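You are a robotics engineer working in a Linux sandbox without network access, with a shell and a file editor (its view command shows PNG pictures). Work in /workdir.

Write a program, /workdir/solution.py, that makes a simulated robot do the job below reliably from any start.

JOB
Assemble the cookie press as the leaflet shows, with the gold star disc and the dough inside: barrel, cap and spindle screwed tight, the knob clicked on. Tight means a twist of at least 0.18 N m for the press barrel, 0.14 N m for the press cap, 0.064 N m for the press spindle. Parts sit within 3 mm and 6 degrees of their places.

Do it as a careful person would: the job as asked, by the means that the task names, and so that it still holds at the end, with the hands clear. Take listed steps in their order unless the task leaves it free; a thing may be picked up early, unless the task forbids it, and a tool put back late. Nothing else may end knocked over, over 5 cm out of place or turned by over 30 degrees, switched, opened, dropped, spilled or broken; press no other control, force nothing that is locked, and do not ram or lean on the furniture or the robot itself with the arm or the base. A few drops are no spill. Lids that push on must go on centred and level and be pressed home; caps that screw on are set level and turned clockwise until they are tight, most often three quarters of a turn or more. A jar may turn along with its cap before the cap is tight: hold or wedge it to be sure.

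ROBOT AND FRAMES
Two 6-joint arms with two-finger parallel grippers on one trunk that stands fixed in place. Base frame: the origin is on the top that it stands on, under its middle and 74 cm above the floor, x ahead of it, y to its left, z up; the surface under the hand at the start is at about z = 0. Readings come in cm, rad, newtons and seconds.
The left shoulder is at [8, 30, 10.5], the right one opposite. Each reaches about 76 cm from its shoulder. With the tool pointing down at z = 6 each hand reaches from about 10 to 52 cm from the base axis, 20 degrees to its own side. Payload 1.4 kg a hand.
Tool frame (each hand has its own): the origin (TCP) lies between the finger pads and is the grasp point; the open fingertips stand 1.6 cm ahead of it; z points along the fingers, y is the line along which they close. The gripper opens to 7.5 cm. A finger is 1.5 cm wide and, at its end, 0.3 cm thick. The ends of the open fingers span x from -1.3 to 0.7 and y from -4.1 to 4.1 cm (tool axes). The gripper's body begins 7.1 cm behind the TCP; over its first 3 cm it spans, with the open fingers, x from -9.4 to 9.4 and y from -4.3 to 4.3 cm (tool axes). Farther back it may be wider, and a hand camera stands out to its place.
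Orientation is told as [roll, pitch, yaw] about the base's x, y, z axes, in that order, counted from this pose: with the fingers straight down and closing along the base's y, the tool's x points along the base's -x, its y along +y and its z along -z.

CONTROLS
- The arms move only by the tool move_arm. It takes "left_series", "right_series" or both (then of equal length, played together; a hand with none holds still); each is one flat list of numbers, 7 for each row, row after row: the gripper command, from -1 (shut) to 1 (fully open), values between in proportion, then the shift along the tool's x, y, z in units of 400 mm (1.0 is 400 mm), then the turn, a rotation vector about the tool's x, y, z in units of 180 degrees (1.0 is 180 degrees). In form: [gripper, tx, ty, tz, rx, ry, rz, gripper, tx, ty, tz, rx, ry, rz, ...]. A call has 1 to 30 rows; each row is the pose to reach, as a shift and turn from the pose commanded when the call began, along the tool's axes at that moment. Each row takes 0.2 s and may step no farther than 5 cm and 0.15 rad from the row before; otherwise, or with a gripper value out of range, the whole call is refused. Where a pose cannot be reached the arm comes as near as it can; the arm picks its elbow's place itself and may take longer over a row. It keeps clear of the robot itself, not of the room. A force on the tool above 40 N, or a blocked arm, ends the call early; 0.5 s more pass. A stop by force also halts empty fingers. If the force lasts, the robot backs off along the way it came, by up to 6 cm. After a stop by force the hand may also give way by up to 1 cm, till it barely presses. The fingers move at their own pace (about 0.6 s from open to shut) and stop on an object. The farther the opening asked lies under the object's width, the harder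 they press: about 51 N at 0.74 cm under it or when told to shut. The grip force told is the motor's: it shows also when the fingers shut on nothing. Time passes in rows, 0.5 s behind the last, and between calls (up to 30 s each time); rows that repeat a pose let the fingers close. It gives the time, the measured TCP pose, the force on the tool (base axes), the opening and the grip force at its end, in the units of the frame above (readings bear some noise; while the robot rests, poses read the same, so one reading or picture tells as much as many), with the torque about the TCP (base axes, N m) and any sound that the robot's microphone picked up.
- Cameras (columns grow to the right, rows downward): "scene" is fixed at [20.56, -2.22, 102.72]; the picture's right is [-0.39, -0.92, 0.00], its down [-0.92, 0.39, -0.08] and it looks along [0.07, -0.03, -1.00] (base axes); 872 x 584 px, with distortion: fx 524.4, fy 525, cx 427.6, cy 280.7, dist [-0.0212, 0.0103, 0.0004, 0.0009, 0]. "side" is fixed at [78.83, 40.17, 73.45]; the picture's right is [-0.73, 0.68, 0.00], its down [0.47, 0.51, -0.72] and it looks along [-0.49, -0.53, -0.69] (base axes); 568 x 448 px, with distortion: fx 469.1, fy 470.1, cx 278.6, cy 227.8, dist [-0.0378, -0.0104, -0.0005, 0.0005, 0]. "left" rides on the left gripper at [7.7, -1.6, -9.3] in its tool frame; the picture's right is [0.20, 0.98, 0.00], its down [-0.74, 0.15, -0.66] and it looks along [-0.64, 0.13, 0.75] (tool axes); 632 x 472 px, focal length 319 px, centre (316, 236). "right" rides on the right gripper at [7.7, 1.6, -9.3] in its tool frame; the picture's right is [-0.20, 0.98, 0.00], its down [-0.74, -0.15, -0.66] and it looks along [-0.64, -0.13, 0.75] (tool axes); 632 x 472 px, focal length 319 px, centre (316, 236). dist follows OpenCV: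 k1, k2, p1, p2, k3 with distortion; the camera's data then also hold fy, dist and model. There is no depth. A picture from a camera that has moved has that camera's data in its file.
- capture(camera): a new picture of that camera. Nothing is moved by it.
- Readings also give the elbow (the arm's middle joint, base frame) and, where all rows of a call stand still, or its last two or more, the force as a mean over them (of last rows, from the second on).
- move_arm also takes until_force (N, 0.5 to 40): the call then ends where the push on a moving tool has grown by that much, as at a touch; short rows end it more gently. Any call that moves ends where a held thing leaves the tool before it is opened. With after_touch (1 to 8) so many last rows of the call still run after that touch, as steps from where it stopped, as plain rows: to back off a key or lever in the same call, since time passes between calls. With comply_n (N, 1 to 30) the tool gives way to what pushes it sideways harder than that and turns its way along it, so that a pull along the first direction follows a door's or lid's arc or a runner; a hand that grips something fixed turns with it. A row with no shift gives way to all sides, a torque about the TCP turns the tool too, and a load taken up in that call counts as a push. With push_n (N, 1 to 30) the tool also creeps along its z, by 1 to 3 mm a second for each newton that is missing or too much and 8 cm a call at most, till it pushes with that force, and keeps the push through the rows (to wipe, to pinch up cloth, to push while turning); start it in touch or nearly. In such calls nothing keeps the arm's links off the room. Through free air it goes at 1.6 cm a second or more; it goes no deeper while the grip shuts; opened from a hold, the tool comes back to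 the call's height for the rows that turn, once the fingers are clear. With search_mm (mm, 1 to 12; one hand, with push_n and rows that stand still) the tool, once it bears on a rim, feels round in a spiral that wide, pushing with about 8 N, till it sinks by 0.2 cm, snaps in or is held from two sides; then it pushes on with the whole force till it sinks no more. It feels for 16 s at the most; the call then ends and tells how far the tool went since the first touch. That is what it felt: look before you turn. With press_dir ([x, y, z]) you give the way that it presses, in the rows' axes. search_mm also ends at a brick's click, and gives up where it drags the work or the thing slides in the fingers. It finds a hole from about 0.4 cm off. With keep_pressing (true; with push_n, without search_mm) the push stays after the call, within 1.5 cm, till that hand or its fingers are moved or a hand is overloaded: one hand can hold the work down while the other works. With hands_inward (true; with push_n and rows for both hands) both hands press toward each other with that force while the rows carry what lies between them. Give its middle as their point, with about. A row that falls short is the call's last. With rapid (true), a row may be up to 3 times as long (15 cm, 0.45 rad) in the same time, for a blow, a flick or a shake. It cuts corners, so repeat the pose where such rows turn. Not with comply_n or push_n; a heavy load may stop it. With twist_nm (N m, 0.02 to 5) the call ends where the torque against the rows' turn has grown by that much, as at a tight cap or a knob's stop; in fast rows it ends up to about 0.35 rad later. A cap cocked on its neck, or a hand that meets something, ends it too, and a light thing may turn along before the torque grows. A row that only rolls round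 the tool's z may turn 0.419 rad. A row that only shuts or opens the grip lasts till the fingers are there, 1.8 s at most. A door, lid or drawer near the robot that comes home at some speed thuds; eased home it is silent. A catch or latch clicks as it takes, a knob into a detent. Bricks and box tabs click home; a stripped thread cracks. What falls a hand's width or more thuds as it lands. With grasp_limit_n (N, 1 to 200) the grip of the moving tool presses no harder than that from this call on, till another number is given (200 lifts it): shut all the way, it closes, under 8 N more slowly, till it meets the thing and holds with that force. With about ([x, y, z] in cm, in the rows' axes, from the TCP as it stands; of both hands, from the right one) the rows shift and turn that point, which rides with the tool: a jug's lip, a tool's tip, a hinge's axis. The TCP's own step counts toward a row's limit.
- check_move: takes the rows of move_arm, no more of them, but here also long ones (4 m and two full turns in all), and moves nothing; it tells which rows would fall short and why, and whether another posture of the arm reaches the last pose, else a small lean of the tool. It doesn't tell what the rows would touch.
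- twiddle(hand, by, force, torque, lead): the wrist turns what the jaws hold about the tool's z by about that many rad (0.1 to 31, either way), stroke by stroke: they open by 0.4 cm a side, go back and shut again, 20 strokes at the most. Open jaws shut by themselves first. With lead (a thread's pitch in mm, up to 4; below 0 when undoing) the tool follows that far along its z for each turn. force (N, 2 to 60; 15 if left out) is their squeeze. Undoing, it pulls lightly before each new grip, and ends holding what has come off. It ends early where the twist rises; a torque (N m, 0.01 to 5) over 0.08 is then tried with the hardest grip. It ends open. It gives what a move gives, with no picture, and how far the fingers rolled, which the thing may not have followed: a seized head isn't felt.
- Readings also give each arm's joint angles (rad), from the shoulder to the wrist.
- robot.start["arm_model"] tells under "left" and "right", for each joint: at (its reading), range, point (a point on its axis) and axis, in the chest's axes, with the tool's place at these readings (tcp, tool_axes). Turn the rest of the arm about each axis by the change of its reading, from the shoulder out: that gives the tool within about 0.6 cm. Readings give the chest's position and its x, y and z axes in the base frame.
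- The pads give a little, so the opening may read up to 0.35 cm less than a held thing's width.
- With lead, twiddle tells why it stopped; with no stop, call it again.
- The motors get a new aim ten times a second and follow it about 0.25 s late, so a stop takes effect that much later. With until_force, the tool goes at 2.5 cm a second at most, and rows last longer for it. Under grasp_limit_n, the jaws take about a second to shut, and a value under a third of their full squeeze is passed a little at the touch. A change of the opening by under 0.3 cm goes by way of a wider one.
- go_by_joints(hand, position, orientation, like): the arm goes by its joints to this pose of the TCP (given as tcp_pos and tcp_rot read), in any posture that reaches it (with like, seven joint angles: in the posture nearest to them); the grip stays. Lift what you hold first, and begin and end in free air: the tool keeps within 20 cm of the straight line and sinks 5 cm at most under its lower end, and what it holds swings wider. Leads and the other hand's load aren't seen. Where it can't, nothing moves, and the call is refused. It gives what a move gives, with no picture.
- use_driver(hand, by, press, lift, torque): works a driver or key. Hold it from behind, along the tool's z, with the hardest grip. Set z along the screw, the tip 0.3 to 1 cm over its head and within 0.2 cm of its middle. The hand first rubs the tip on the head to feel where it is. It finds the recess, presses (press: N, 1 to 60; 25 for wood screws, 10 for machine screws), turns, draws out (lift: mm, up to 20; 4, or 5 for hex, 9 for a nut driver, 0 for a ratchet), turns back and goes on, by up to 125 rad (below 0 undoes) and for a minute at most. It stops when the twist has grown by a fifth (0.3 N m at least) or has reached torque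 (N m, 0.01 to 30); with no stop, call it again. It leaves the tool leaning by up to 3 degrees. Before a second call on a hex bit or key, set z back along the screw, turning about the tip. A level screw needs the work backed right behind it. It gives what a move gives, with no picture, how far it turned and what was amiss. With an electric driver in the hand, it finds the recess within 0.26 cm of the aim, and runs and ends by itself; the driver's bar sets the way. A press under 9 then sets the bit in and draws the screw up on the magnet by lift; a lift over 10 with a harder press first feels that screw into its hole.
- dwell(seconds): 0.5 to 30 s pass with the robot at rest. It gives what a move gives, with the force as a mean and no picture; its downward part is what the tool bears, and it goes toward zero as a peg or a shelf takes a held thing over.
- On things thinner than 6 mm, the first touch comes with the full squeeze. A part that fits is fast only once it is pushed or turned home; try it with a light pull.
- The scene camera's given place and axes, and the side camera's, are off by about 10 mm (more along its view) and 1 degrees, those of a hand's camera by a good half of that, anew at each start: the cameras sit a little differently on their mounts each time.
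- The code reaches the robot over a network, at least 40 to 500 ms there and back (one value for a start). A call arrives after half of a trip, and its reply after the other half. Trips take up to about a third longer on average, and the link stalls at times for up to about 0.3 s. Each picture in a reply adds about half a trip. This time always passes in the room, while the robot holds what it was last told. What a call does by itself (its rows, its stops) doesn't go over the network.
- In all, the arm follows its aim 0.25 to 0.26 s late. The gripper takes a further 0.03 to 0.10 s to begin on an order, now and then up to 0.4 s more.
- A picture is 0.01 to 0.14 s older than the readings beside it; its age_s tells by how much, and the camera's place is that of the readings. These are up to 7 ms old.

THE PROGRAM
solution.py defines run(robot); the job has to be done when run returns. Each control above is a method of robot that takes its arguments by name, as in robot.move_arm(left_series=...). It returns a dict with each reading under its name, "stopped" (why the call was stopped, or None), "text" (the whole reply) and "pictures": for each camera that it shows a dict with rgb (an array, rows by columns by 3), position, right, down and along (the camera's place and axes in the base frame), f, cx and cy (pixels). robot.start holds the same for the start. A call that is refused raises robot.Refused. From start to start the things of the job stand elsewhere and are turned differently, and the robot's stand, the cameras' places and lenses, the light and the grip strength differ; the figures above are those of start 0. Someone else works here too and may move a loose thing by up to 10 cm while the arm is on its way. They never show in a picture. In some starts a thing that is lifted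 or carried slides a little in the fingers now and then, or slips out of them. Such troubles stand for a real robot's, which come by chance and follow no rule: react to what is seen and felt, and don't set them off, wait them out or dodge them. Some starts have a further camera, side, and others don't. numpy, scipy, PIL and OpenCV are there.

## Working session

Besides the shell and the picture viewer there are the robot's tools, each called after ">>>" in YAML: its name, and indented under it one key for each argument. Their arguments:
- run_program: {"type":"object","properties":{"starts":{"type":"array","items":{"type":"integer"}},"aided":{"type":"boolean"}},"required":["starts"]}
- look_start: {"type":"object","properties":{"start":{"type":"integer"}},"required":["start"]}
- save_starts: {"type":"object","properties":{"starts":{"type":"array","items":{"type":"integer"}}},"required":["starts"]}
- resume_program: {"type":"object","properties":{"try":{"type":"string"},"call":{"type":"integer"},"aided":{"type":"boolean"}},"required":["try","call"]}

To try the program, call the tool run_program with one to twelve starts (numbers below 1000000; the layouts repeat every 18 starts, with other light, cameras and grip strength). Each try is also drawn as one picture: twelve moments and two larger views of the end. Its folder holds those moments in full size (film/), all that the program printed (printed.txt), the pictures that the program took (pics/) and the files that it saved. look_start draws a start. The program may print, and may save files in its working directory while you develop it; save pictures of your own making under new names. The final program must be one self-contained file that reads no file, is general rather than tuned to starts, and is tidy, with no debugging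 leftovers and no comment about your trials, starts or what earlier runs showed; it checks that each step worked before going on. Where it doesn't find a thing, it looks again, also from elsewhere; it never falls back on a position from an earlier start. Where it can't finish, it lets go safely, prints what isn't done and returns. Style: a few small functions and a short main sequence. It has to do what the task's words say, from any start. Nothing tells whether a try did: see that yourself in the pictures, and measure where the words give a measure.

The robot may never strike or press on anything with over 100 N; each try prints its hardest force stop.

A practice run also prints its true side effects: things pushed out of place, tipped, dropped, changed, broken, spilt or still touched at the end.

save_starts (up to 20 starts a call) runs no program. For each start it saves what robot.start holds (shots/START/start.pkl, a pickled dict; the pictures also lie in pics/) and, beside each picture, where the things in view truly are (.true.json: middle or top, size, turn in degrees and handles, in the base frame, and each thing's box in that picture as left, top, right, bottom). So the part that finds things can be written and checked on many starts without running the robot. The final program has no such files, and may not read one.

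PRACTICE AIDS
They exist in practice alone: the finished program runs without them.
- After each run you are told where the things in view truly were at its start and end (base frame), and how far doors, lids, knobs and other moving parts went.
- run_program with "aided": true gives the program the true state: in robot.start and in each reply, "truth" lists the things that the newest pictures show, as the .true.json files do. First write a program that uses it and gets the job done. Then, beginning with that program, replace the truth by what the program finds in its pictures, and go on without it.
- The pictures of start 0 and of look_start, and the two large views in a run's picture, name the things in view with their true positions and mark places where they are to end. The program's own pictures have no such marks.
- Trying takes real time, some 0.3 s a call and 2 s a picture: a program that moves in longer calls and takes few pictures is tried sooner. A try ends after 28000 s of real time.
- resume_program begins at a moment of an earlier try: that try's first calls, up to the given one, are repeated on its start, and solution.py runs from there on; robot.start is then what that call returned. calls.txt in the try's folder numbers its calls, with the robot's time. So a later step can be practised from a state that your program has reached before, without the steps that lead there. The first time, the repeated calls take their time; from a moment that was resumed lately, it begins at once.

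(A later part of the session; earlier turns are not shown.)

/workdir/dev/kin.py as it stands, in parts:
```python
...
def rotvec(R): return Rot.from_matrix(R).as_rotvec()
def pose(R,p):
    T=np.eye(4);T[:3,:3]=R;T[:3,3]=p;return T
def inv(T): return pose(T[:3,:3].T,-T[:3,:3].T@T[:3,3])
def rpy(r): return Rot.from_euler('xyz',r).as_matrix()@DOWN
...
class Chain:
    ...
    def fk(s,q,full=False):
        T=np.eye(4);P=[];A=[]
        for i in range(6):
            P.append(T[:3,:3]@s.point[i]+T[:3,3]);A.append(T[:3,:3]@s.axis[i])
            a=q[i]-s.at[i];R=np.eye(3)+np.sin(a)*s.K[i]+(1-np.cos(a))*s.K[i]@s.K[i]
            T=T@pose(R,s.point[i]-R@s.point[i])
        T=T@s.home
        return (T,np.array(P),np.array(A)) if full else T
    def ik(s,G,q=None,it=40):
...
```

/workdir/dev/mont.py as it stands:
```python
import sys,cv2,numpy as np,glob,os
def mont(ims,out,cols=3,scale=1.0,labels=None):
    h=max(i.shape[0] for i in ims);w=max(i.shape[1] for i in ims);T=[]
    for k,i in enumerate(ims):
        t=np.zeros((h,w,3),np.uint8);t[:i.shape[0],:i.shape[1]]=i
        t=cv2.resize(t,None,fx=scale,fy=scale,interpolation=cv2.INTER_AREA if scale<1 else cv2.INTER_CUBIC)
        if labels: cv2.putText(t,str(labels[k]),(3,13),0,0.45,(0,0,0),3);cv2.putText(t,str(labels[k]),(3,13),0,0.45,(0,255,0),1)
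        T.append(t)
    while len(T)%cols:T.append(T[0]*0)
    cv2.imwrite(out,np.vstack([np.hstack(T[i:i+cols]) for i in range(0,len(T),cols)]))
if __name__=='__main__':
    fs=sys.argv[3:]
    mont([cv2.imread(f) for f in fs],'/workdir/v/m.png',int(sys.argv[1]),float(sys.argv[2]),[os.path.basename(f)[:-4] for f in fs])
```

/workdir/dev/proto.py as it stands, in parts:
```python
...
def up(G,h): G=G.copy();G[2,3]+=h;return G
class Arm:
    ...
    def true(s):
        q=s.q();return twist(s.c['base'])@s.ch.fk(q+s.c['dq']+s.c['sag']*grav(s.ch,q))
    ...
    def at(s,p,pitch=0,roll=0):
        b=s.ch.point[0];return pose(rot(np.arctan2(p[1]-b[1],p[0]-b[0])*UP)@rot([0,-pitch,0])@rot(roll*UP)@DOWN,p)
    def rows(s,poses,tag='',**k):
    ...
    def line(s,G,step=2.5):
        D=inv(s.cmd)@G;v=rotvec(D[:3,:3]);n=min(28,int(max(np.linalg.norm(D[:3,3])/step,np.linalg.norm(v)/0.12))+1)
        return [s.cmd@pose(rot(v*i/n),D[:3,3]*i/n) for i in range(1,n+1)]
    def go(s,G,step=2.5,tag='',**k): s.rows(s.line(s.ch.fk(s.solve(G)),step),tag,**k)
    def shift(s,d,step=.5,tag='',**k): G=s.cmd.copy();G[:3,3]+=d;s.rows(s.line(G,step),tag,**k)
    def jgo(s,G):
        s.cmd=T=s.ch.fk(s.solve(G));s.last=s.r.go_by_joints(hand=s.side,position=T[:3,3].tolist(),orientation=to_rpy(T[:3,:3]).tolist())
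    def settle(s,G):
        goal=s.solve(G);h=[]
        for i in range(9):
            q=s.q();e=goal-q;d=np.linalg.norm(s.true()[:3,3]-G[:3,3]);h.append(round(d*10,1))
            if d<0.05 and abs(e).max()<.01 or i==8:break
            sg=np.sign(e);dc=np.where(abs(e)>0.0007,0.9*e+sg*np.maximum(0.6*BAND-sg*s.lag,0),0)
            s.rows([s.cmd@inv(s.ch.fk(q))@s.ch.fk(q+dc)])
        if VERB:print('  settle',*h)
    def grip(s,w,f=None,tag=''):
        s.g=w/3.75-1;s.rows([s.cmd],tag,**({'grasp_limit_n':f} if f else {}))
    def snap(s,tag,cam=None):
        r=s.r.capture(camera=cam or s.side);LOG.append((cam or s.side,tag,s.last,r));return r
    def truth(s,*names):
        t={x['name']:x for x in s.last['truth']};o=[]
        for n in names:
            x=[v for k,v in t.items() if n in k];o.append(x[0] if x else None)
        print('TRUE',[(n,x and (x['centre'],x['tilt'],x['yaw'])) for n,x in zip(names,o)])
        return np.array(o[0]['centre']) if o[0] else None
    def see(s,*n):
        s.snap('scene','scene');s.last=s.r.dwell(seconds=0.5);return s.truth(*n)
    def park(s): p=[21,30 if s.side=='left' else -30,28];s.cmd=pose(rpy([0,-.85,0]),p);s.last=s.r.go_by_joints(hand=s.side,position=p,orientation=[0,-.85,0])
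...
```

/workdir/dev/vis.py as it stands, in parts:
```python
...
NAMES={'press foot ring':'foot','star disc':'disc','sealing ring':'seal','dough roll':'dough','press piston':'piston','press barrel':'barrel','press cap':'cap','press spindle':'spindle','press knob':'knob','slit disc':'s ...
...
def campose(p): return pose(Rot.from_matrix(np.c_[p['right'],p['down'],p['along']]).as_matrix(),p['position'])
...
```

```bash
cd /workdir && cat dev/vis.py dev/camfit.py && cat dev/a9.py && cat dev/e6.py
```

```text
from kin import *
import cv2
SH={
'foot':[(1.85,0),(3.7,0),(3.7,0.4),(3.0,0.9),(3.0,3.4),(2.55,3.4),(2.55,0.8),(1.85,0.8),(1.85,0)],
'cap':[(2.55,0),(2.95,0),(2.95,1.8),(1.2,1.8),(1.2,3.0),(0.62,3.0),(0.62,1.5)],
'piston':[(0,0),(2.1,0),(2.1,0.9),(0.8,0.9),(0.8,3.1),(0,3.1)],
'spindle':[(0,0),(0.5,0),(0.5,5.6),(1.12,5.6),(1.12,7.4),(0.4,7.4),(0.4,8.5),(0,8.5)],
'dough':[(0,0),(1.65,0),(1.85,0.3),(1.85,7.7),(1.65,8),(0,8)],
'barrel':[(2.2,0),(2.45,0),(2.45,8),(2.45,9),(2.45,11),(2.2,11),(2.2,0)],
'disc':[(0,0),(2.45,0),(2.45,0.4),(0,0.4)],
'slit':[(0,0),(2.45,0),(2.45,0.4),(0,0.4)],
'seal':[(1.85,0),(2.45,0),(2.45,0.4),(1.85,0.4),(1.85,0)],
'knob':[(0,0),(1.2,0),(1.7,0.5),(1.9,1.2),(1.8,2.0),(1.2,2.6),(0,2.8)],
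}
NAMES={'press foot ring':'foot','star disc':'disc','sealing ring':'seal','dough roll':'dough','press piston':'piston','press barrel':'barrel','press cap':'cap','press spindle':'spindle','press knob':'knob','slit disc':'slit'}
def frame(axis):
    z=unit(axis);x=unit(np.cross([0.3,0.5,0.1] if abs(z@[.5,.85,.17])<.9 else [1,0,0],z));return np.c_[x,np.cross(z,x),z]
def truth_poses(tr):
    o={}
    for t in tr:
        if t['name'] in NAMES:
            a,y=np.radians([t['tilt'],t['yaw']-90]);ax=np.array([np.sin(a)*np.cos(y),np.sin(a)*np.sin(y),np.cos(a)])
            o[NAMES[t['name']]]=pose(frame(ax),np.array(t['centre'])-ax*t['size'][2]/2)
            if t['tilt']==0:o[NAMES[t['name']]][2,3]=t['foot_top_z'][0]
    return o
def hidden(prof,P,c,eps=0.12):
    d=c-P;d/=np.linalg.norm(d,axis=1)[:,None]
    r0,z0=prof[:-1].T;dr,dz=np.diff(prof,axis=0).T
    t0=(z0-P[:,2:])/d[:,2:];t1=dz/d[:,2:]
    ax,ay=P[:,:1]+t0*d[:,:1],P[:,1:2]+t0*d[:,1:2];bx,by=t1*d[:,:1],t1*d[:,1:2]
    A=bx*bx+by*by-dr*dr+1e-12;B=ax*bx+ay*by-r0*dr;D=B*B-A*(ax*ax+ay*ay-r0*r0)
    h=np.zeros(len(P),bool)
    for sg in(1,-1):
        s=(-B+sg*np.sqrt(np.abs(D)))/A
        h|=((D>0)&(s>=0)&(s<=1)&(t0+s*t1>eps)).any(1)
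    return h
def outline(prof,c,step=0.25,smooth=False):
    """rows: segment idx, s, theta, is_circle"""
    prof=np.array(prof,float);rows=[]
    rho,phi=np.hypot(*c[:2]),np.arctan2(c[1],c[0])
    dd=np.diff(prof,axis=0)
    for i,(r,z) in enumerate(prof[:-1]):
        dr,dz=dd[i]
        if r>0:
            th=np.linspace(0,2*np.pi,int(2*np.pi*r/step)+4,endpoint=False)
            if smooth:
                f=lambda d:d[1]*(rho*np.cos(th-phi)-r)-d[0]*(c[2]-z)
                th=th[f(dd[i])*f(dd[i-1])<0]
            rows+=[(i,0,t,1) for t in th]
        if abs(dz)>1e-6:
            k=(r+dr*(c[2]-z)/dz)/rho
            if abs(k)<1:
                n=int(np.hypot(dr,dz)/step)+1
                rows+=[(i,(j+.5)/n,phi+sg*np.arccos(k),0) for sg in(1,-1) for j in range(n)]
    rows=np.array(rows);P,_=pts(prof,rows)
    return rows[~hidden(prof,P,c)]
def pts(prof,rows):
    prof=np.array(prof,float);i=rows[:,0].astype(int);d=prof[i+1]-prof[i];rz=prof[i]+rows[:,1:2]*d;c,s=np.cos(rows[:,2]),np.sin(rows[:,2])
    return np.c_[rz[:,0]*c,rz[:,0]*s,rz[:,1]],np.where(rows[:,3:]>0,np.c_[-s,c,0*c],np.c_[d[:,0]*c,d[:,0]*s,d[:,1]])
def app(T,P): return P@T[:3,:3].T+T[:3,3]
def campose(p): return pose(Rot.from_matrix(np.c_[p['right'],p['down'],p['along']]).as_matrix(),p['position'])
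def proj(p,X):
    x=X[:,:2]/np.maximum(X[:,2:],0.5)
    if 'dist' in p:
        k1,k2,p1,p2,k3=p['dist'];r=np.minimum((x*x).sum(1,keepdims=True),2)
        x=x*(1+k1*r+k2*r*r+k3*r**3+2*(x@[[p2],[p1]]))+r*[p2,p1]
    return x*[p['f'],p.get('fy',p['f'])]+[p['cx']-0.5,p['cy']-0.5]
def normals(p,T,P,Tn):
    u=proj(p,app(T,P));t=proj(p,app(T,P+0.01*Tn))-u;t/=np.linalg.norm(t,axis=1)[:,None]+1e-12
    return u,t[:,::-1]*[1,-1]
def sample(im,xy): return cv2.remap(im,xy[...,0].astype('f4'),xy[...,1].astype('f4'),cv2.INTER_LINEAR,borderMode=cv2.BORDER_REPLICATE)
def prep(rgb): return cv2.GaussianBlur(np.log(rgb.astype('f4')+30),(0,0),0.6)
def edges(im,u,n,sig):
    s=np.arange(-int(2.5*sig+2),int(2.5*sig+2)+.1,0.5)
    v=sample(im,u[:,None]+s[None,:,None]*n[:,None]);g=np.linalg.norm(v[:,2:]-v[:,:-2],axis=2);s=s[1:-1]
    g=cv2.blur(g,(3,1))
    pk=(g[:,1:-1]>=g[:,:-2])&(g[:,1:-1]>g[:,2:]);sc=pk*(g[:,1:-1]/(g[:,1:-1]+0.08))*np.exp(-s[1:-1]**2/2/sig**2)
    k=sc.argmax(1)+1;i=np.arange(len(u));a,b,c=g[i,k-1],g[i,k],g[i,k+1]
    return s[k]+0.5*np.clip((a-c)/(2*(a-2*b+c)-1e-9),-.5,.5),(sc.max(1)>0)*b*b/(b*b+0.05**2)
def draw(img,u,col=(0,255,0),k=1):
    for x,y in u:
        if abs(x)<3000 and abs(y)<3000: cv2.circle(img,(int(round((x+.5)*k-.5)),int(round((y+.5)*k-.5))),0 if k<2 else 1,col,-1)
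from vis import *
def finger_mask(rgbs):
    m=np.percentile(np.array([r.max(2) for r in rgbs]),85,axis=0)
    m=(m<0.62*np.median(m[:100])).astype('u1');m[:130]=0
    m=np.maximum.accumulate(cv2.morphologyEx(m,cv2.MORPH_OPEN,np.ones((3,3))),0)
    return cv2.dilate(m,np.ones((9,9)))
def world_pts(p,C,parts,mask,step=0.25):
    Ps=[];Ts=[];N=[]
    for n,T in parts.items():
        M=inv(C)@T
        if M[2,3]<2: continue
        rows=outline(SH[n],inv(M)[:3,3],step,n=='knob');P,Tn=pts(SH[n],rows);Ps.append(app(T,P));Ts.append(Tn@T[:3,:3].T);N+=[(n,r) for r in rows]
    P,Tn=np.vstack(Ps),np.vstack(Ts);return P,Tn,N
def ok(u,mask):
    h,w=mask.shape;i=np.round(u).astype(int);g=(i[:,0]>2)&(i[:,0]<w-3)&(i[:,1]>2)&(i[:,1]<h-3)
    g[g]=mask[i[g,1],i[g,0]]==0;return g
def twist(d): return pose(rot(d[3:]),d[:3])
def refine(p,im,C0,C,parts,mask,sigs=(6,6,4,4,3,3,2,2,1.5,1,1)):
    for k,sig in enumerate(sigs):
        if k%3==0:P0,T0,_=world_pts(p,C,parts,mask)
        u,n=normals(p,inv(C),P0,T0);g=ok(u,mask);P,u,n=P0[g],u[g],n[g]
        if g.sum()<20:return C,0,np.eye(6)
        r,w=edges(im,u,n,sig);w=w/(1+(r/(0.6*sig))**2)
        J=np.array([((proj(p,app(inv(C@twist(e*1e-4)),P))-u)*n).sum(1)/1e-4 for e in np.eye(6)]).T
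        D=inv(C0)@C;x=np.r_[D[:3,3],rotvec(D[:3,:3])];L=np.diag(1/np.array([1,1,1,.07,.07,.07])**2)*sig**2*3
        H=J.T@(w[:,None]*J)+L
        C=C@twist(np.linalg.solve(H,J.T@(w*r)-L@x))
    return C,w.sum()/(len(w)+30),np.linalg.inv(H)
def camfit(p,parts,mask,C0,span=.06):
    im=prep(p['rgb']);P,Tn,_=world_pts(p,C0,parts,mask,0.4)
    gx,gy=cv2.Sobel(im,-1,1,0)/8,cv2.Sobel(im,-1,0,1)/8;O=[]
    for a in np.arange(8)*np.pi/8:
        g=np.linalg.norm(gx*np.cos(a)+gy*np.sin(a),axis=2)-np.linalg.norm(-gx*np.sin(a)+gy*np.cos(a),axis=2);g=np.maximum(g,0)*(1-mask)
        O.append(cv2.GaussianBlur(cv2.dilate(g*g/(g*g+0.05**2),np.ones((5,5))),(0,0),2))
    O=np.array(O);c=[]
    for a in np.arange(-span,span+.001,.015):
        for b in np.arange(-span,span+.001,.015):
          for z in np.arange(-span,span+.001,.03):
            C=C0@twist([0,0,0,a,b,z]);u,n=normals(p,inv(C),P,Tn);g=ok(u,mask);i=np.round(u[g]).astype(int);o=np.round(np.arctan2(n[g,1],n[g,0])/np.pi*8).astype(int)%8
            c.append((O[o,i[:,1],i[:,0]].sum()/(g.sum()+30),a,b,z))
    c.sort(reverse=True);seen=[];best=(C0,-1,None)
    for s,a,b,z in c:
        if any(np.hypot(a-x,b-y)<0.03 for x,y in seen):continue
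        seen.append((a,b));r=refine(p,im,C0,C0@twist([0,0,0,a,b,z]),parts,mask)
        if r[1]>best[1]:best=r
        if len(seen)>3:break
    return best
from kin import *
import pickle
np.set_printoptions(precision=3,suppress=True,linewidth=220)
for run in('003_start12','003_start14','003_start17'):
    st,LOG=pickle.load(open(f'../runs/{run}/log.pkl','rb'))
    for side in('left','right'):
        ch=Chain(st,side);E=[];U=[]
        for l in LOG:
            if l[0]!=side:continue
            q=ch.ik(pose(rpy(l[2][side+'_tcp_rot']),l[2][side+'_tcp_pos']),np.delete(l[2][side+'_joint angles'],2))[0];c=ch.ik(l[1],q)[0];T,P,A=ch.fk(q,True)
            if abs(c-q).max()>.04:continue
            E.append(c-q);U.append(np.cross(A,T[:3,3]-P)@l[2][side+'_wrist_force']/100+A@l[2][side+'_wrist_torque'])
        E,U=np.array(E),np.array(U);f=np.array([np.polyfit(E[:,i],U[:,i],1) for i in range(6)])
        print(run,side,'K',f[:,0].round(1),'b',f[:,1],'res',(U-E*f[:,0]-f[:,1]).std(0))
for side in('left','right'):
  M=[];G=[]
  for i in range(18):
    s=pickle.load(open(f'../shots/{i}/start.pkl','rb'));m=inv(pose(rpy(s[side+'_tcp_rot']),s[side+'_tcp_pos']))@campose(s['pictures'][side]);M.append(np.r_[m[:3,3],rotvec(m[:3,:3])])
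    c=Chain(s,side);P=c.point;W=P[4]+c.axis[4]*((P[3]-P[4])@c.axis[4])
    G.append([*P[0],np.hypot(*(P[1]-P[0])[:2]),P[1,2],np.linalg.norm(P[2]-P[1]),np.linalg.norm(P[3]-P[2]),np.linalg.norm(W-P[3]),*(c.home[:3,:3].T@(c.home[:3,3]-W))])
  print(np.mean(M,0),np.std(M,0));print(np.mean(G,0),np.std(G,0))
def main(robot):
    L,R=Arm(robot,'left','14'),Arm(robot,'right','14')
    def rel():
        t={x['name']:x['yaw'] for x in R.last['truth']};return (t['press barrel']-t['press foot ring'])%360,t['press foot ring']
    def series(a,f,n):
        o=[]
        for i in range(n):R.roll(a,tag='',push_n=f);o.append('%d/%d %.2f/%.0f'%(*rel(),R.last['right_wrist_torque'][2],R.last['right_wrist_force'][2]))
        print(a,f,' | '.join(o))
    R.see('barrel');R.say('dwell')
    for f in(6,12,18,24,29):series(-.08,f,5)
    series(-.2,29,5)
    for f in(6,18,29):series(.1,f,4)
    series(.1,29,8)
    print(R.last['text'][-300:])
    R.say('a');R.last=robot.dwell(seconds=1);R.say('dwell');R.grip(6.5,tag='open');R.shift([0,0,1],tag='up1');R.truth('barrel')
    for d in([.3,0,0],[0,.3,0],[-.1,0,.1],[0,-.1,0]):G=R.true();G[:3,3]+=d;R.settle(G)
```

View /workdir/start0/pics/000_scene.png

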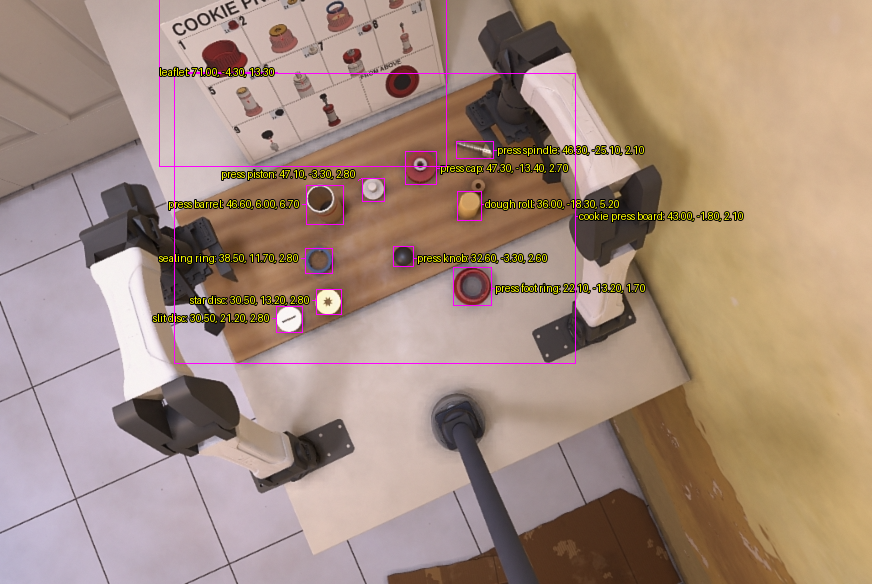

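```bash
cd /workdir/dev && cat > a10.py <<'EOF'
from vis import *
import pickle,json,glob
np.set_printoptions(precision=3,suppress=True,linewidth=220)
for side in('left','right'):
  M=[];G=[]
  for i in range(18):
    s=pickle.load(open(f'../shots/{i}/start.pkl','rb'));m=inv(pose(rpy(s[side+'_tcp_rot']),s[side+'_tcp_pos']))@campose(s['pictures'][side]);M.append(np.r_[m[:3,3],rotvec(m[:3,:3]),s['pictures'][side]['f']])
    c=Chain(s,side);P=c.point;W=P[4]+c.axis[4]*((P[3]-P[4])@c.axis[4])
    G.append([*P[0],np.hypot(*(P[1]-P[0])[:2]),P[1,2],np.linalg.norm(P[2]-P[1]),np.linalg.norm(P[3]-P[2]),np.linalg.norm(W-P[3]),*(c.home[:3,:3].T@(c.home[:3,3]-W))])
  print(np.mean(M,0),np.std(M,0));print(np.mean(G,0),np.std(G,0))
print(s['arm_model']['right'])
print({k:{a:(b if a!='rgb' else b.shape) for a,b in v.items()} for k,v in s['pictures'].items()})
for i in range(18):
    t={}
    for f in glob.glob(f'../shots/{i}/pics/*.true.json')+glob.glob(f'../shots/{i}/*.true.json'):
        j=json.load(open(f)); j=j['things'] if isinstance(j,dict) and 'things' in j else j
        for x in j:t[x['name']]=x
    s=pickle.load(open(f'../shots/{i}/start.pkl','rb'))
    print(i,'S' if 'side' in s['pictures'] else '-',' '.join('%s(%.0f,%.0f,%.1f%s)'%(NAMES.get(n,n[-5:]),*x['centre'],'' if not x.get('tilt') else ' t%d y%d'%(x['tilt'],x['yaw']-90)) for n,x in sorted(t.items()) if n in NAMES and n not in('slit disc','sealing ring') and 'centre' in x))
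EOF
python3 a10.py; ls ../shots/0 ../shots/0/* ../v
```

```text
[  7.739  -1.599  -9.304  -0.6    -0.488   1.304 319.1  ] [0.055 0.018 0.054 0.001 0.001 0.001 0.   ]
[ 5.996 30.002  6.409  2.    10.499 26.404 25.223  7.401  4.399  0.002 16.629] [0.011 0.009 0.009 0.    0.009 0.003 0.004 0.005 0.005 0.004 0.006]
[  7.774   1.604  -9.243  -0.515  -0.633   1.69  319.1  ] [0.052 0.039 0.022 0.001 0.001 0.001 0.   ]
[  5.996 -29.998   6.409   2.     10.499  26.402  25.225   7.401   4.399  -0.     16.63 ] [0.011 0.009 0.009 0.    0.009 0.002 0.005 0.004 0.005 0.004 0.004]
{'at': [0.00942, 0.45396, 0.0, 1.28509, 1.42052, 1.56731, 0.0082], 'range': [[-2.58309, 3.01942], [-1.53589, 2.05949], [0.0, 0.0], [0.03491, 3.05433], [-1.53589, 1.53589], [0.03491, 3.10669], [-2.05949, 2.05949]], 'point': [[6.0, -30.0, -4.09], [8.0, -29.98, 0.0], [8.0, -29.98, 0.0], [19.58, -29.87, 23.73], [44.73, -29.64, 25.55], [48.55, -29.6, 18.08], [44.54, -29.63, 14.62]], 'axis': [[0.0, 0.0, 1.0], [-0.0094, 1.0, 0.0], [0.0, 0.0, 0.0], [-0.0094, 1.0, 0.0], [-0.0094, 1.0, 0.0], [-0.9998, -0.0094, 0.0178], [-0.0179, 0.0033, -0.9998]], 'slides': [False, False, False, False, False, False, False], 'tcp': [39.91, -29.59, 1.6], 'tool_axes': [[-0.9998, -0.0011, 0.0179], [-0.001, 1.0, 0.0033], [-0.0179, 0.0033, -0.9998]]}
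{'scene': {'position': array([ 18.79,  -0.97, 102.12]), 'right': array([-0.614, -0.789,  0.   ]), 'down': array([-0.778,  0.606, -0.164]), 'along': array([ 0.13 , -0.101, -0.986]), 'f': 672.5, 'cx': 427.6, 'cy': 280.7, 'fy': 673.2, 'dist': array([-0.021,  0.01 ,  0.   ,  0.001,  0.   ]), 'model': 'radial', 'age_s': 0.034, 'rgb': (584, 872, 3)}, 'right': {'position': array([ 32.39, -27.98,  21.48]), 'right': array([ 0.201,  0.98 , -0.   ]), 'down': array([ 0.75 , -0.154,  0.643]), 'along': array([ 0.629, -0.13 , -0.766]), 'f': 319.1, 'cx': 316.0, 'cy': 236.0, 'age_s': 0.051, 'rgb': (472, 632, 3)}, 'left': {'position': array([32.18, 27.92, 20.87]), 'right': array([-0.203,  0.979, -0.012]), 'down': array([0.74 , 0.162, 0.653]), 'along': array([ 0.641,  0.124, -0.757]), 'f': 319.1, 'cx': 316.0, 'cy': 236.0, 'age_s': 0.05, 'rgb': (472, 632, 3)}, 'side': {'position': array([93.65, 27.96, 66.77]), 'right': array([-0.517,  0.856,  0.   ]), 'down': array([ 0.555,  0.336, -0.761]), 'along': array([-0.651, -0.394, -0.649]), 'f': 493.0, 'cx': 278.6, 'cy': 227.8, 'fy': 494.1, 'dist': array([-0.038, -0.01 , -0.001,  0.001,  0.   ]), 'model': 'radial', 'age_s': 0.052, 'rgb': (448, 568, 3)}}
0 S dough(36,-18,5.2) barrel(47,6,6.7) cap(47,-13,2.7) foot(22,-13,1.7) knob(33,-3,2.6) piston(47,-3,2.8) spindle(46,-25,2.1 t83 y-134) disc(30,13,2.8)
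1 S dough(24,3,5.2) barrel(44,18,6.7) cap(17,-23,1.5) foot(20,-9,2.5 t14 y-146) knob(40,3,2.6) piston(44,-20,2.8) spindle(27,-36,2.1 t83 y-138) disc(26,14,2.8)
2 S dough(46,0,5.2) barrel(45,22,6.7) cap(24,-35,1.5) foot(28,-10,2.9) knob(21,-1,1.4) piston(38,-14,2.8) spindle(31,-25,2.1 t83 y-110) disc(30,13,2.8)
3 S dough(34,-30,5.2) barrel(18,2,2.4 t90 y-182) cap(25,-35,2.2 t16 y-236) foot(21,-24,1.7) knob(35,3,2.6) piston(22,9,1.6) spindle(33,-12,2.1 t83 y-58) disc(30,13,2.8)
4 S dough(24,4,4.0) barrel(46,19,6.7) cap(49,-10,2.7) foot(21,-11,1.7) knob(44,-36,2.6) piston(33,-33,2.8) spindle(37,-5,2.1 t83 y-103) disc(30,13,2.8)
5 S dough(21,-17,1.9 t90 y-1) barrel(20,0,2.4 t90 y-181) cap(36,-16,2.7) foot(36,3,2.9) knob(19,-36,1.4 t180 y-190) piston(46,-33,2.8) spindle(38,-33,2.1 t83 y90) disc(30,13,2.8)
6 S dough(43,-36,5.2) barrel(45,3,6.7) cap(27,-37,2.3 t16 y-216) foot(22,-1,1.7) knob(25,-13,1.5 t4 y-81) piston(42,-14,2.8) spindle(44,10,2.1 t83 y-130) disc(30,13,2.8)
7 S dough(45,7,5.2) barrel(46,22,6.7) cap(24,-31,1.5) foot(28,-8,2.9) knob(42,-3,2.6) piston(34,3,2.8) spindle(49,-19,2.1 t83 y74) disc(30,13,2.8)
8 S dough(27,-21,4.0) barrel(40,29,6.7) cap(27,-29,1.5) foot(29,-6,2.3 t10 y-12) knob(50,-18,2.6) piston(31,3,2.3 t30 y-28) spindle(46,-27,2.1 t83 y-201) disc(36,13,2.8)
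9 S dough(44,12,5.2) barrel(48,-3,6.7) cap(45,-19,2.7) foot(34,-34,2.9) knob(36,-14,2.6) piston(28,-12,2.8) spindle(23,-31,4.3) disc(30,14,2.8)
10 S dough(46,-22,5.2) barrel(38,27,6.7) cap(40,-27,2.7) foot(30,3,2.9) knob(48,4,2.6) piston(36,-39,2.3 t31 y-220) spindle(24,-30,4.3) disc(30,13,2.8)
11 S dough(49,-17,5.2) barrel(48,21,6.7) cap(44,-28,2.7) foot(28,-11,1.7) knob(47,-37,2.6) piston(29,-21,1.6) spindle(28,-2,4.3) disc(36,13,2.8)
12 S dough(28,4,5.2) barrel(47,22,6.7) cap(45,-10,2.7) foot(32,-13,2.9) knob(22,-20,1.4) piston(37,5,2.8) spindle(26,-37,1.8 t70 y19) disc(30,13,2.8)
13 S dough(16,0,1.8 t90 y-179) barrel(34,-7,6.7) cap(16,-21,1.5) foot(41,3,2.9) knob(28,-38,2.6) piston(42,-11,2.8) spindle(34,-18,2.1 t83 y10) disc(26,13,2.8)
14 S dough(37,2,5.2) barrel(21,-1,5.5) cap(31,-21,2.7) foot(34,-6,2.9) knob(45,-5,2.6) piston(23,-31,1.6) spindle(21,7,4.3) disc(30,13,2.8)
15 S dough(48,13,5.2) barrel(46,23,6.7) cap(46,-33,2.7) foot(21,-17,1.7) knob(38,-3,2.6) piston(28,-6,2.8) spindle(43,-10,2.1 t83 y-134) disc(30,13,2.8)
16 S dough(52,15,5.2) barrel(49,0,6.7) cap(35,-36,2.7) foot(49,27,2.9) knob(33,-11,2.6) piston(46,-38,2.8) spindle(44,-9,2.1 t83 y32) disc(36,13,2.8)
17 S dough(21,5,1.8 t90 y-179) barrel(47,7,6.7) cap(33,-37,2.7) foot(38,-11,2.9) knob(43,-20,2.6) piston(30,-14,2.8) spindle(22,-4,4.3) disc(30,13,2.8)
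../shots/0/start.pkl

../shots/0:
pics
start.pkl

../shots/0/pics:
000_left.json
000_left.png
000_left.true.json
000_right.json
000_right.png
000_right.true.json
000_scene.json
000_scene.png
000_scene.true.json
000_side.json
000_side.png
000_side.true.json

../v:
m.png
sc0.png
sc1.png
sc2.png
```

```bash
cd /workdir/dev && cat > e7.py <<'EOF'
def main(robot):
    L,R=Arm(robot,'left','17'),Arm(robot,'right','17')
    L.shift([0,0,3],2);L.park();R.shift([0,0,3],2);R.park()
    c=R.see('cap','spindle');sp=R.truth('spindle');kn=R.truth('knob')
    R.grip(0);G=R.at([19,-16,3]);R.jgo(up(G,8));R.go(G);R.shift([0,0,-2.5],.2,'touch',until_force=6)
    E=[];U=[]
    def rec():
        q=R.q();cq=R.ch.ik(R.cmd,q)[0];T,P,A=R.ch.fk(q,True)
        E.append(cq-q);U.append(np.cross(A,T[:3,3]-P)@R.last['right_wrist_force']/100+A@R.last['right_wrist_torque'])
        print(E[-1]*1000,U[-1],R.last['right_wrist_force'],R.true()[:3,3])
    R.jgo(up(G,1));R.go(up(G,-1.4));B=R.cmd.copy()
    for d in([0,0,-.5],[0,0,-1],[0,0,-1.5],[0,0,-2],[1,0,-2],[2,0,-2],[0,0,-2],[-2,0,-2],[0,2,-2],[0,-2,-2],[0,0,-2],[0,0,-1]):
        T=B.copy();T[:3,3]+=d;R.rows(R.line(T,.5)+[T,T]);rec()
    E,U=np.array(E),np.array(U);print(np.array([np.polyfit(E[:,i],U[:,i],1) for i in range(6)]).T)
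    R.go(G);R.go(up(G,8));R.grip(7.5)
    G=R.at([*c[:2],3.0]);R.jgo(up(G,8));R.go(up(G,3));R.settle(up(G,3));R.go(G,.5);R.grip(0,20,'cap');R.go(up(G,6))
    G=R.at([19,-16,1.8]);R.go(up(G,7));R.go(up(G,1));R.shift([0,0,-1.6],.2,'down',until_force=6);R.grip(7.5);R.go(up(G,11))
    G=R.at([*sp[:2],6.6]);R.jgo(up(G,5));R.settle(up(G,5));R.snap('sp');R.go(G,.7);R.settle(G);R.grip(0,20,'spindle');R.go(up(G,5));R.snap('held')
    R.go(R.at([19,-16,11.5]));R.snap('over');c=R.see('cap','spindle');s=R.truth('spindle')
    G=R.true();G[:3,3]+=c+[0,0,1.5+4.25+.3]-s;R.go(G);R.settle(G);R.truth('cap','spindle');R.snap('near')
    R.shift([0,0,-2],.1,'in',until_force=5);R.truth('cap','spindle');R.snap('in')
EOF
cat kin.py cal.py proto.py e7.py > ../solution.py
```

```text
(no output)
```

>>> run_program:
  starts: [17]
  aided: true

```text
start 17: the program ran to its end; ended at 115 s after 81 calls; force stops 0; side effects: none; picture: runs/010_start17/film.png
truly, at the start (base frame, cm): press foot ring middle [38.5, -11.2, 2.9], turned 90.0 degrees; star disc middle [30.5, 13.2, 2.8], turned -90.0 degrees; sealing ring middle [38.5, 11.7, 2.8], turned -90.0 degrees; dough roll middle [20.6, 4.8, 1.8], turned -89.0 degrees; press piston middle [30.2, -13.7, 2.8], turned -78.0 degrees; press barrel middle [47.1, 7.1, 6.7], turned -148.0 degrees; press cap middle [33.4, -37.0, 2.7], turned 68.0 degrees; press spindle middle [22.0, -4.4, 4.3], turned -37.0 degrees; press knob middle [42.6, -19.5, 2.6], turned -93.0 degrees; slit disc middle [30.5, 21.2, 2.8], turned -90.0 degrees; cookie press board middle [43.0, -1.8, 2.1], turned -90.0 degrees; leaflet middle [71.0, -2.8, 13.3], turned -90.0 degrees
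truly, at the end (base frame, cm): press foot ring middle [38.5, -11.2, 2.9], turned 90.0 degrees; star disc middle [30.5, 13.2, 2.8], turned -90.0 degrees; sealing ring middle [38.5, 11.7, 2.8], turned -90.0 degrees; dough roll middle [20.5, 5.9, 1.9], turned -91.0 degrees; press piston middle [30.2, -13.7, 2.8], turned -78.0 degrees; press barrel middle [47.1, 7.1, 6.7], turned -148.0 degrees; press cap middle [19.0, -16.0, 1.5], turned 129.0 degrees; press spindle middle [19.8, -1.0, 1.0], turned -154.0 degrees; press knob middle [42.6, -19.5, 2.6], turned -93.0 degrees; slit disc middle [30.5, 21.2, 2.8], turned -90.0 degrees; cookie press board middle [43.0, -1.8, 2.1], turned -90.0 degrees
17.0 {'stopped': 'row 8 (right hand): the force on the tool changed by as much as was asked; the '}
  settle 2.4 1.3 1.4 1.3 1.0 1.5 1.2 0.8 1.2
  settle 5.2 1.2 0.8 0.8 1.2 0.7 0.5
  spindle 94.2 [21.97 -4.51  6.49] F [0.6, 1.2, -0.2] T [0.0, -0.02, 0.0] w 0.08 0.1 {}
TRUE [('cap', ([19.0, -16.0, 1.5], 0, 129.0)), ('spindle', ([19.8, -1.0, 1.0], 83, -154.0))]
TRUE [('spindle', ([19.8, -1.0, 1.0], 83, -154.0))]
   101.7 [ 18.4  -26.59  15.59] F [-0.6, 0.8, -1.8] T [-0.01, -0.04, 0.01] w 0.08 0.1 {'right hand out of reach, ': '6: joint 4 at its end (1 is at the shoulder); short by 2.5 cm and 0.017 rad)'}
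   102.7 [ 18.5  -26.83  15.64] F [0.2, 0.8, -1.7] T [0.0, -0.06, 0.01] w 0.08 0.0 {'right hand out of reach, ': '1: joint 4 at its end (1 is at the shoulder); short by 4.4 cm and 0.017 rad)'}
   103.7 [ 18.56 -26.96  15.65] F [0.9, 0.8, -0.9] T [0.02, -0.02, -0.02] w 0.08 0.0 {'right hand out of reach, ': '1: joint 4 at its end (1 is at the shoulder); short by 4.3 cm and 0.017 rad)'}
   104.7 [ 18.65 -27.24  15.69] F [0.0, 0.6, -1.5] T [-0.01, -0.03, -0.04] w 0.08 0.0 {'right hand out of reach, ': '1: joint 4 at its end (1 is at the shoulder); short by 4.2 cm and 0.017 rad)'}
   105.7 [ 18.74 -27.45  15.76] F [0.2, -0.1, -0.1] T [-0.04, -0.06, -0.04] w 0.08 0.0 {'right hand out of reach, ': '1: joint 4 at its end (1 is at the shoulder); short by 4.0 cm and 0.017 rad)'}
   106.7 [ 18.8  -27.6   15.77] F [0.6, -0.6, -1.8] T [0.01, 0.0, 0.01] w 0.08 0.0 {'right hand out of reach, ': '1: joint 4 at its end (1 is at the shoulder); short by 3.7 cm and 0.017 rad)'}
   107.6 [ 18.79 -27.72  15.8 ] F [0.5, 0.5, 0.2] T [-0.02, -0.03, -0.01] w 0.08 0.1 {'right hand out of reach, ': '1: joint 4 at its end (1 is at the shoulder); short by 3.6 cm and 0.017 rad)'}
   108.7 [ 18.8  -27.84  15.83] F [1.3, 1.5, 0.2] T [-0.02, -0.04, -0.04] w 0.08 0.0 {'right hand out of reach, ': '1: joint 4 at its end (1 is at the shoulder); short by 3.6 cm and 0.017 rad)'}
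   109.7 [ 18.82 -27.9   15.82] F [0.4, 0.5, -0.1] T [-0.01, -0.02, -0.04] w 0.08 0.1 {'right hand out of reach, ': '1: joint 4 at its end (1 is at the shoulder); short by 3.4 cm and 0.017 rad)'}
  settle 49.1 46.8 45.6 43.1 41.1 39.9 38.7 37.6 37.1
TRUE [('cap', ([19.0, -16.0, 1.5], 0, 129.0)), ('spindle', ([19.8, -1.0, 1.0], 83, -154.0))]
  in 114.9 [ 18.43 -28.09  14.21] F [0.6, 0.3, 1.6] T [-0.05, 0.06, -0.03] w 0.08 0.1 {}
TRUE [('cap', ([19.0, -16.0, 1.5], 0, 129.0)), ('spindle', ([19.8, -1.0, 1.0], 83, -154.0))]
```

```bash
cd /workdir && head -24 runs/010_start17/printed.txt; ls runs/010_start17/pics; sed -n 45,75p runs/010_start17/calls.txt | cut -c1-150; python3 dev/mont.py 2 1 runs/010_start17/pics/00[23]_right.png
```

```text
TRUE [('cap', ([33.4, -37.0, 2.7], 0, 68.0)), ('spindle', ([22.0, -4.4, 4.3], 0, -37.0))]
TRUE [('spindle', ([22.0, -4.4, 4.3], 0, -37.0))]
TRUE [('knob', ([42.6, -19.5, 2.6], 0, -93.0))]
  touch 15.3 [ 18.94 -15.89   1.66] F [1.3, 0.4, 0.9] T [0.01, 0.04, 0.02] w 0.0 39.3 {'stopped': 'row 11 (right hand): the force on the tool changed by as much as was asked; the'}
[  1.3   11.35  12.63 -18.63   9.8   -0.17] [-0.19 -0.77 -1.    0.03  0.13 -0.05] [1.2, -0.1, 4.2] [ 18.96 -15.84   1.61]
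[  0.99  21.64  24.33 -40.64   9.8   -0.46] [-0.34 -1.75 -1.74  0.59  0.26 -0.07] [0.9, -1.4, 10.5] [ 18.95 -15.84   1.59]
[  1.05  31.89  36.04 -62.66   8.78  -1.39] [-0.19 -2.76 -3.27  0.41  0.17 -0.05] [1.5, 0.4, 15.6] [ 18.96 -15.85   1.57]
[  1.37  42.79  48.19 -85.69   8.79  -1.07] [-0.03 -3.56 -4.    0.69  0.03  0.02] [0.5, 0.7, 20.3] [ 18.97 -15.85   1.57]
[-11.28  50.11  34.6  -96.57  23.34 -17.89] [ 0.44 -3.53 -3.1   1.19 -0.26  0.08] [-3.1, -0.1, 20.0] [ 19.11 -15.94   1.54]
[ -13.83   47.38   30.3  -117.78   53.54  -22.33] [ 0.64 -3.14 -2.46  1.36 -0.56  0.16] [-4.1, 0.4, 18.2] [ 19.22 -15.98   1.57]
[  8.07  36.63  51.96 -89.07  17.93   1.63] [-0.39 -3.54 -3.93  0.51  0.26 -0.04] [1.8, -0.5, 19.2] [ 18.96 -15.84   1.55]
[ 14.6   36.67  62.54 -54.79 -46.52  21.08] [-0.84 -3.66 -4.65  0.31  0.89 -0.29] [4.8, -1.1, 20.8] [ 18.67 -15.75   1.56]
[   1.46   47.76   30.01 -119.06  -47.61    7.81] [-0.4  -3.13 -2.06  1.68  0.54 -0.14] [-1.0, -4.1, 18.5] [ 18.88 -15.62   1.58]
[-14.03  38.74  61.53 -52.22  53.22 -25.57] [ 0.69 -3.55 -4.65  0.2  -0.67  0.25] [-1.3, 4.3, 20.2] [ 19.01 -16.12   1.59]
[  6.66  51.69  39.9  -78.23  14.63  -1.78] [-0.28 -3.29 -3.71  0.67  0.23 -0.07] [1.4, -0.4, 19.0] [ 18.95 -15.88   1.54]
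[  5.24  30.39  16.99 -34.03  12.65  -1.2 ] [-0.18 -1.47 -1.24  0.68  0.15 -0.05] [-0.2, -1.6, 9.1] [ 18.96 -15.88   1.58]
[[-49.24 -65.93 -76.6  -12.59 -12.8  -10.44]
 [ -0.08  -0.39  -0.12  -0.2    0.22  -0.06]]
  settle 5.5 2.1 1.9 1.8 1.7 1.7 1.5 1.5 1.4
  cap 59.4 [ 33.52 -36.86   3.29] F [0.9, -0.2, 0.8] T [0.01, 0.04, 0.05] w 5.77 16.3 {}
  down 67.9 [ 19.02 -15.95   1.95] F [-0.7, -0.5, 0.4] T [-0.02, 0.01, -0.03] w 5.77 17.0 {'stopped': 'row 8 (right hand): the force on the tool changed by as much as was asked; the '}
  settle 2.4 1.3 1.4 1.3 1.0 1.5 1.2 0.8 1.2
  settle 5.2 1.2 0.8 0.8 1.2 0.7 0.5
  spindle 94.2 [21.97 -4.51  6.49] F [0.6, 1.2, -0.2] T [0.0, -0.02, 0.0] w 0.08 0.1 {}
000_left.json
000_left.png
000_right.json
000_right.png
000_scene.json
000_scene.png
000_side.json
000_side.png
006_scene.json
006_scene.png
068_right.json
068_right.png
081_right.json
081_right.png
083_right.json
083_right.png
084_scene.json
084_scene.png
097_right.json
097_right.png
099_right.json
099_right.png
45 70.8 s move_arm
46 72.1 s go_by_joints
47 73.2 s move_arm
48 74.2 s move_arm
49 75.3 s move_arm
50 76.3 s move_arm
51 77.3 s move_arm
52 78.3 s move_arm
53 79.2 s move_arm
54 80.2 s move_arm
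55 80.4 s capture
56 83.0 s move_arm
57 84.0 s move_arm
58 85.0 s move_arm
59 85.9 s move_arm
60 86.9 s move_arm
61 87.9 s move_arm
62 88.9 s move_arm
63 94.2 s move_arm
64 95.4 s move_arm
65 95.7 s capture
66 97.7 s move_arm
67 97.9 s capture
68 98.3 s capture
69 99.7 s dwell
70 101.7 s move_arm
71 102.7 s move_arm
72 103.7 s move_arm
73 104.7 s move_arm
74 105.7 s move_arm
75 106.7 s move_arm[ WARN:0@0.010] global loadsave.cpp:275 findDecoder imread_('runs/010_start17/pics/00[23]_right.png'): can't open/read file: check file path/integrity
Traceback (most recent call last):
  File "/workdir/dev/mont.py", line 13, in <module>
    mont([cv2.imread(f) for f in fs],'/workdir/v/m.png',int(sys.argv[1]),float(sys.argv[2]),[os.path.basename(f)[:-4] for f in fs])
    ~~~~^^^^^^^^^^^^^^^^^^^^^^^^^^^^^^^^^^^^^^^^^^^^^^^^^^^^^^^^^^^^^^^^^^^^^^^^^^^^^^^^^^^^^^^^^^^^^^^^^^^^^^^^^^^^^^^^^^^^^^^^^^^
  File "/workdir/dev/mont.py", line 3, in mont
    h=max(i.shape[0] for i in ims);w=max(i.shape[1] for i in ims);T=[]
  File "/workdir/dev/mont.py", line 3, in <genexpr>
    h=max(i.shape[0] for i in ims);w=max(i.shape[1] for i in ims);T=[]
          ^^^^^^^
AttributeError: 'NoneType' object has no attribute 'shape'
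```

View /workdir/runs/010_start17/film.png

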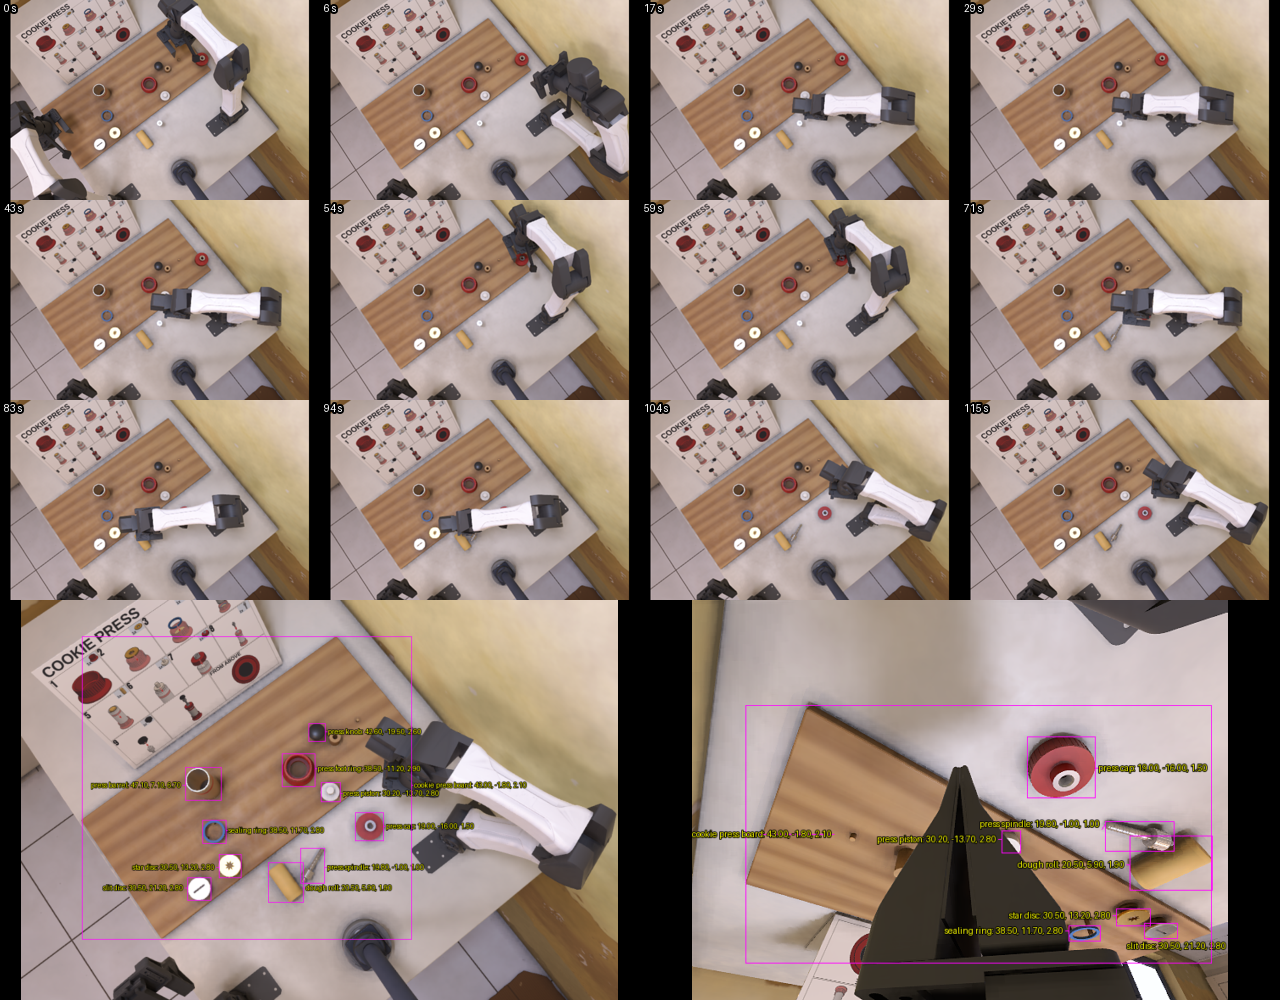

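View /workdir/v/m.png

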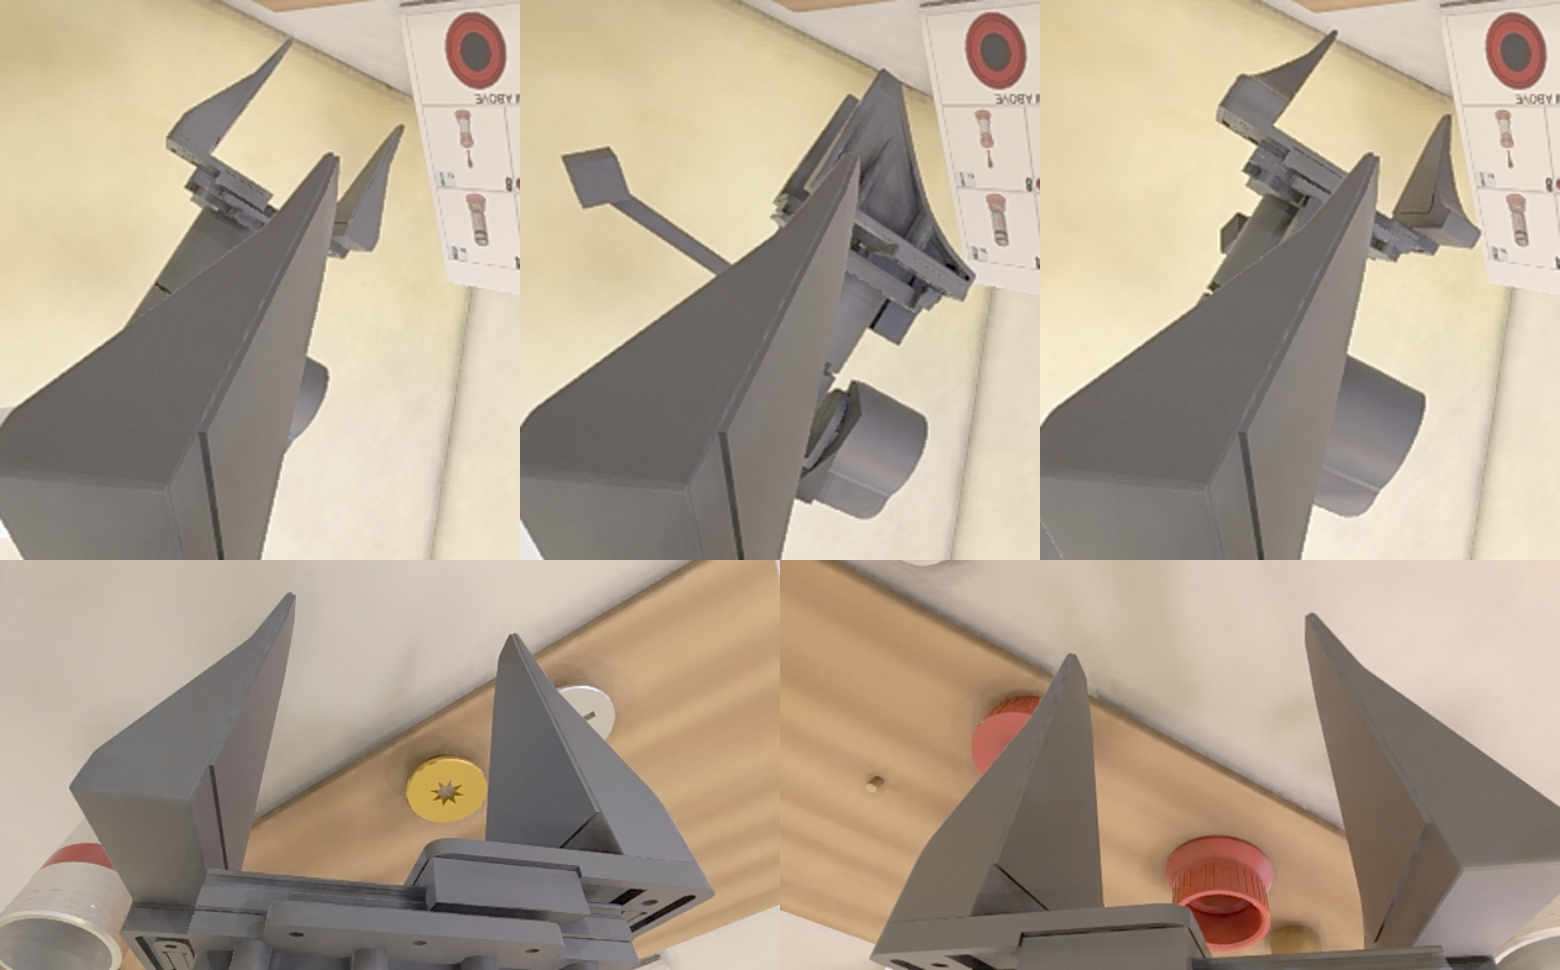

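```bash
cd /workdir && sed -n 34,46p runs/010_start17/calls.txt | cut -c1-150; cat > solution.py <<'EOF'
def run(robot):
    r=robot.capture(camera='scene');r2=robot.capture(camera='side')
    print([(t['name'],t['centre'],t['tilt']) for t in r['truth']+r2['truth'] if 'spindle' in t['name']],robot.start.get('right_tcp_pos'))
EOF
```

```text
34 51.9 s move_arm
35 52.9 s move_arm
36 53.9 s move_arm
37 54.8 s move_arm
38 57.0 s move_arm
39 59.4 s move_arm
40 60.8 s move_arm
41 63.7 s move_arm
42 65.1 s move_arm
43 67.9 s move_arm
44 69.1 s move_arm
45 70.8 s move_arm
46 72.1 s go_by_joints
```

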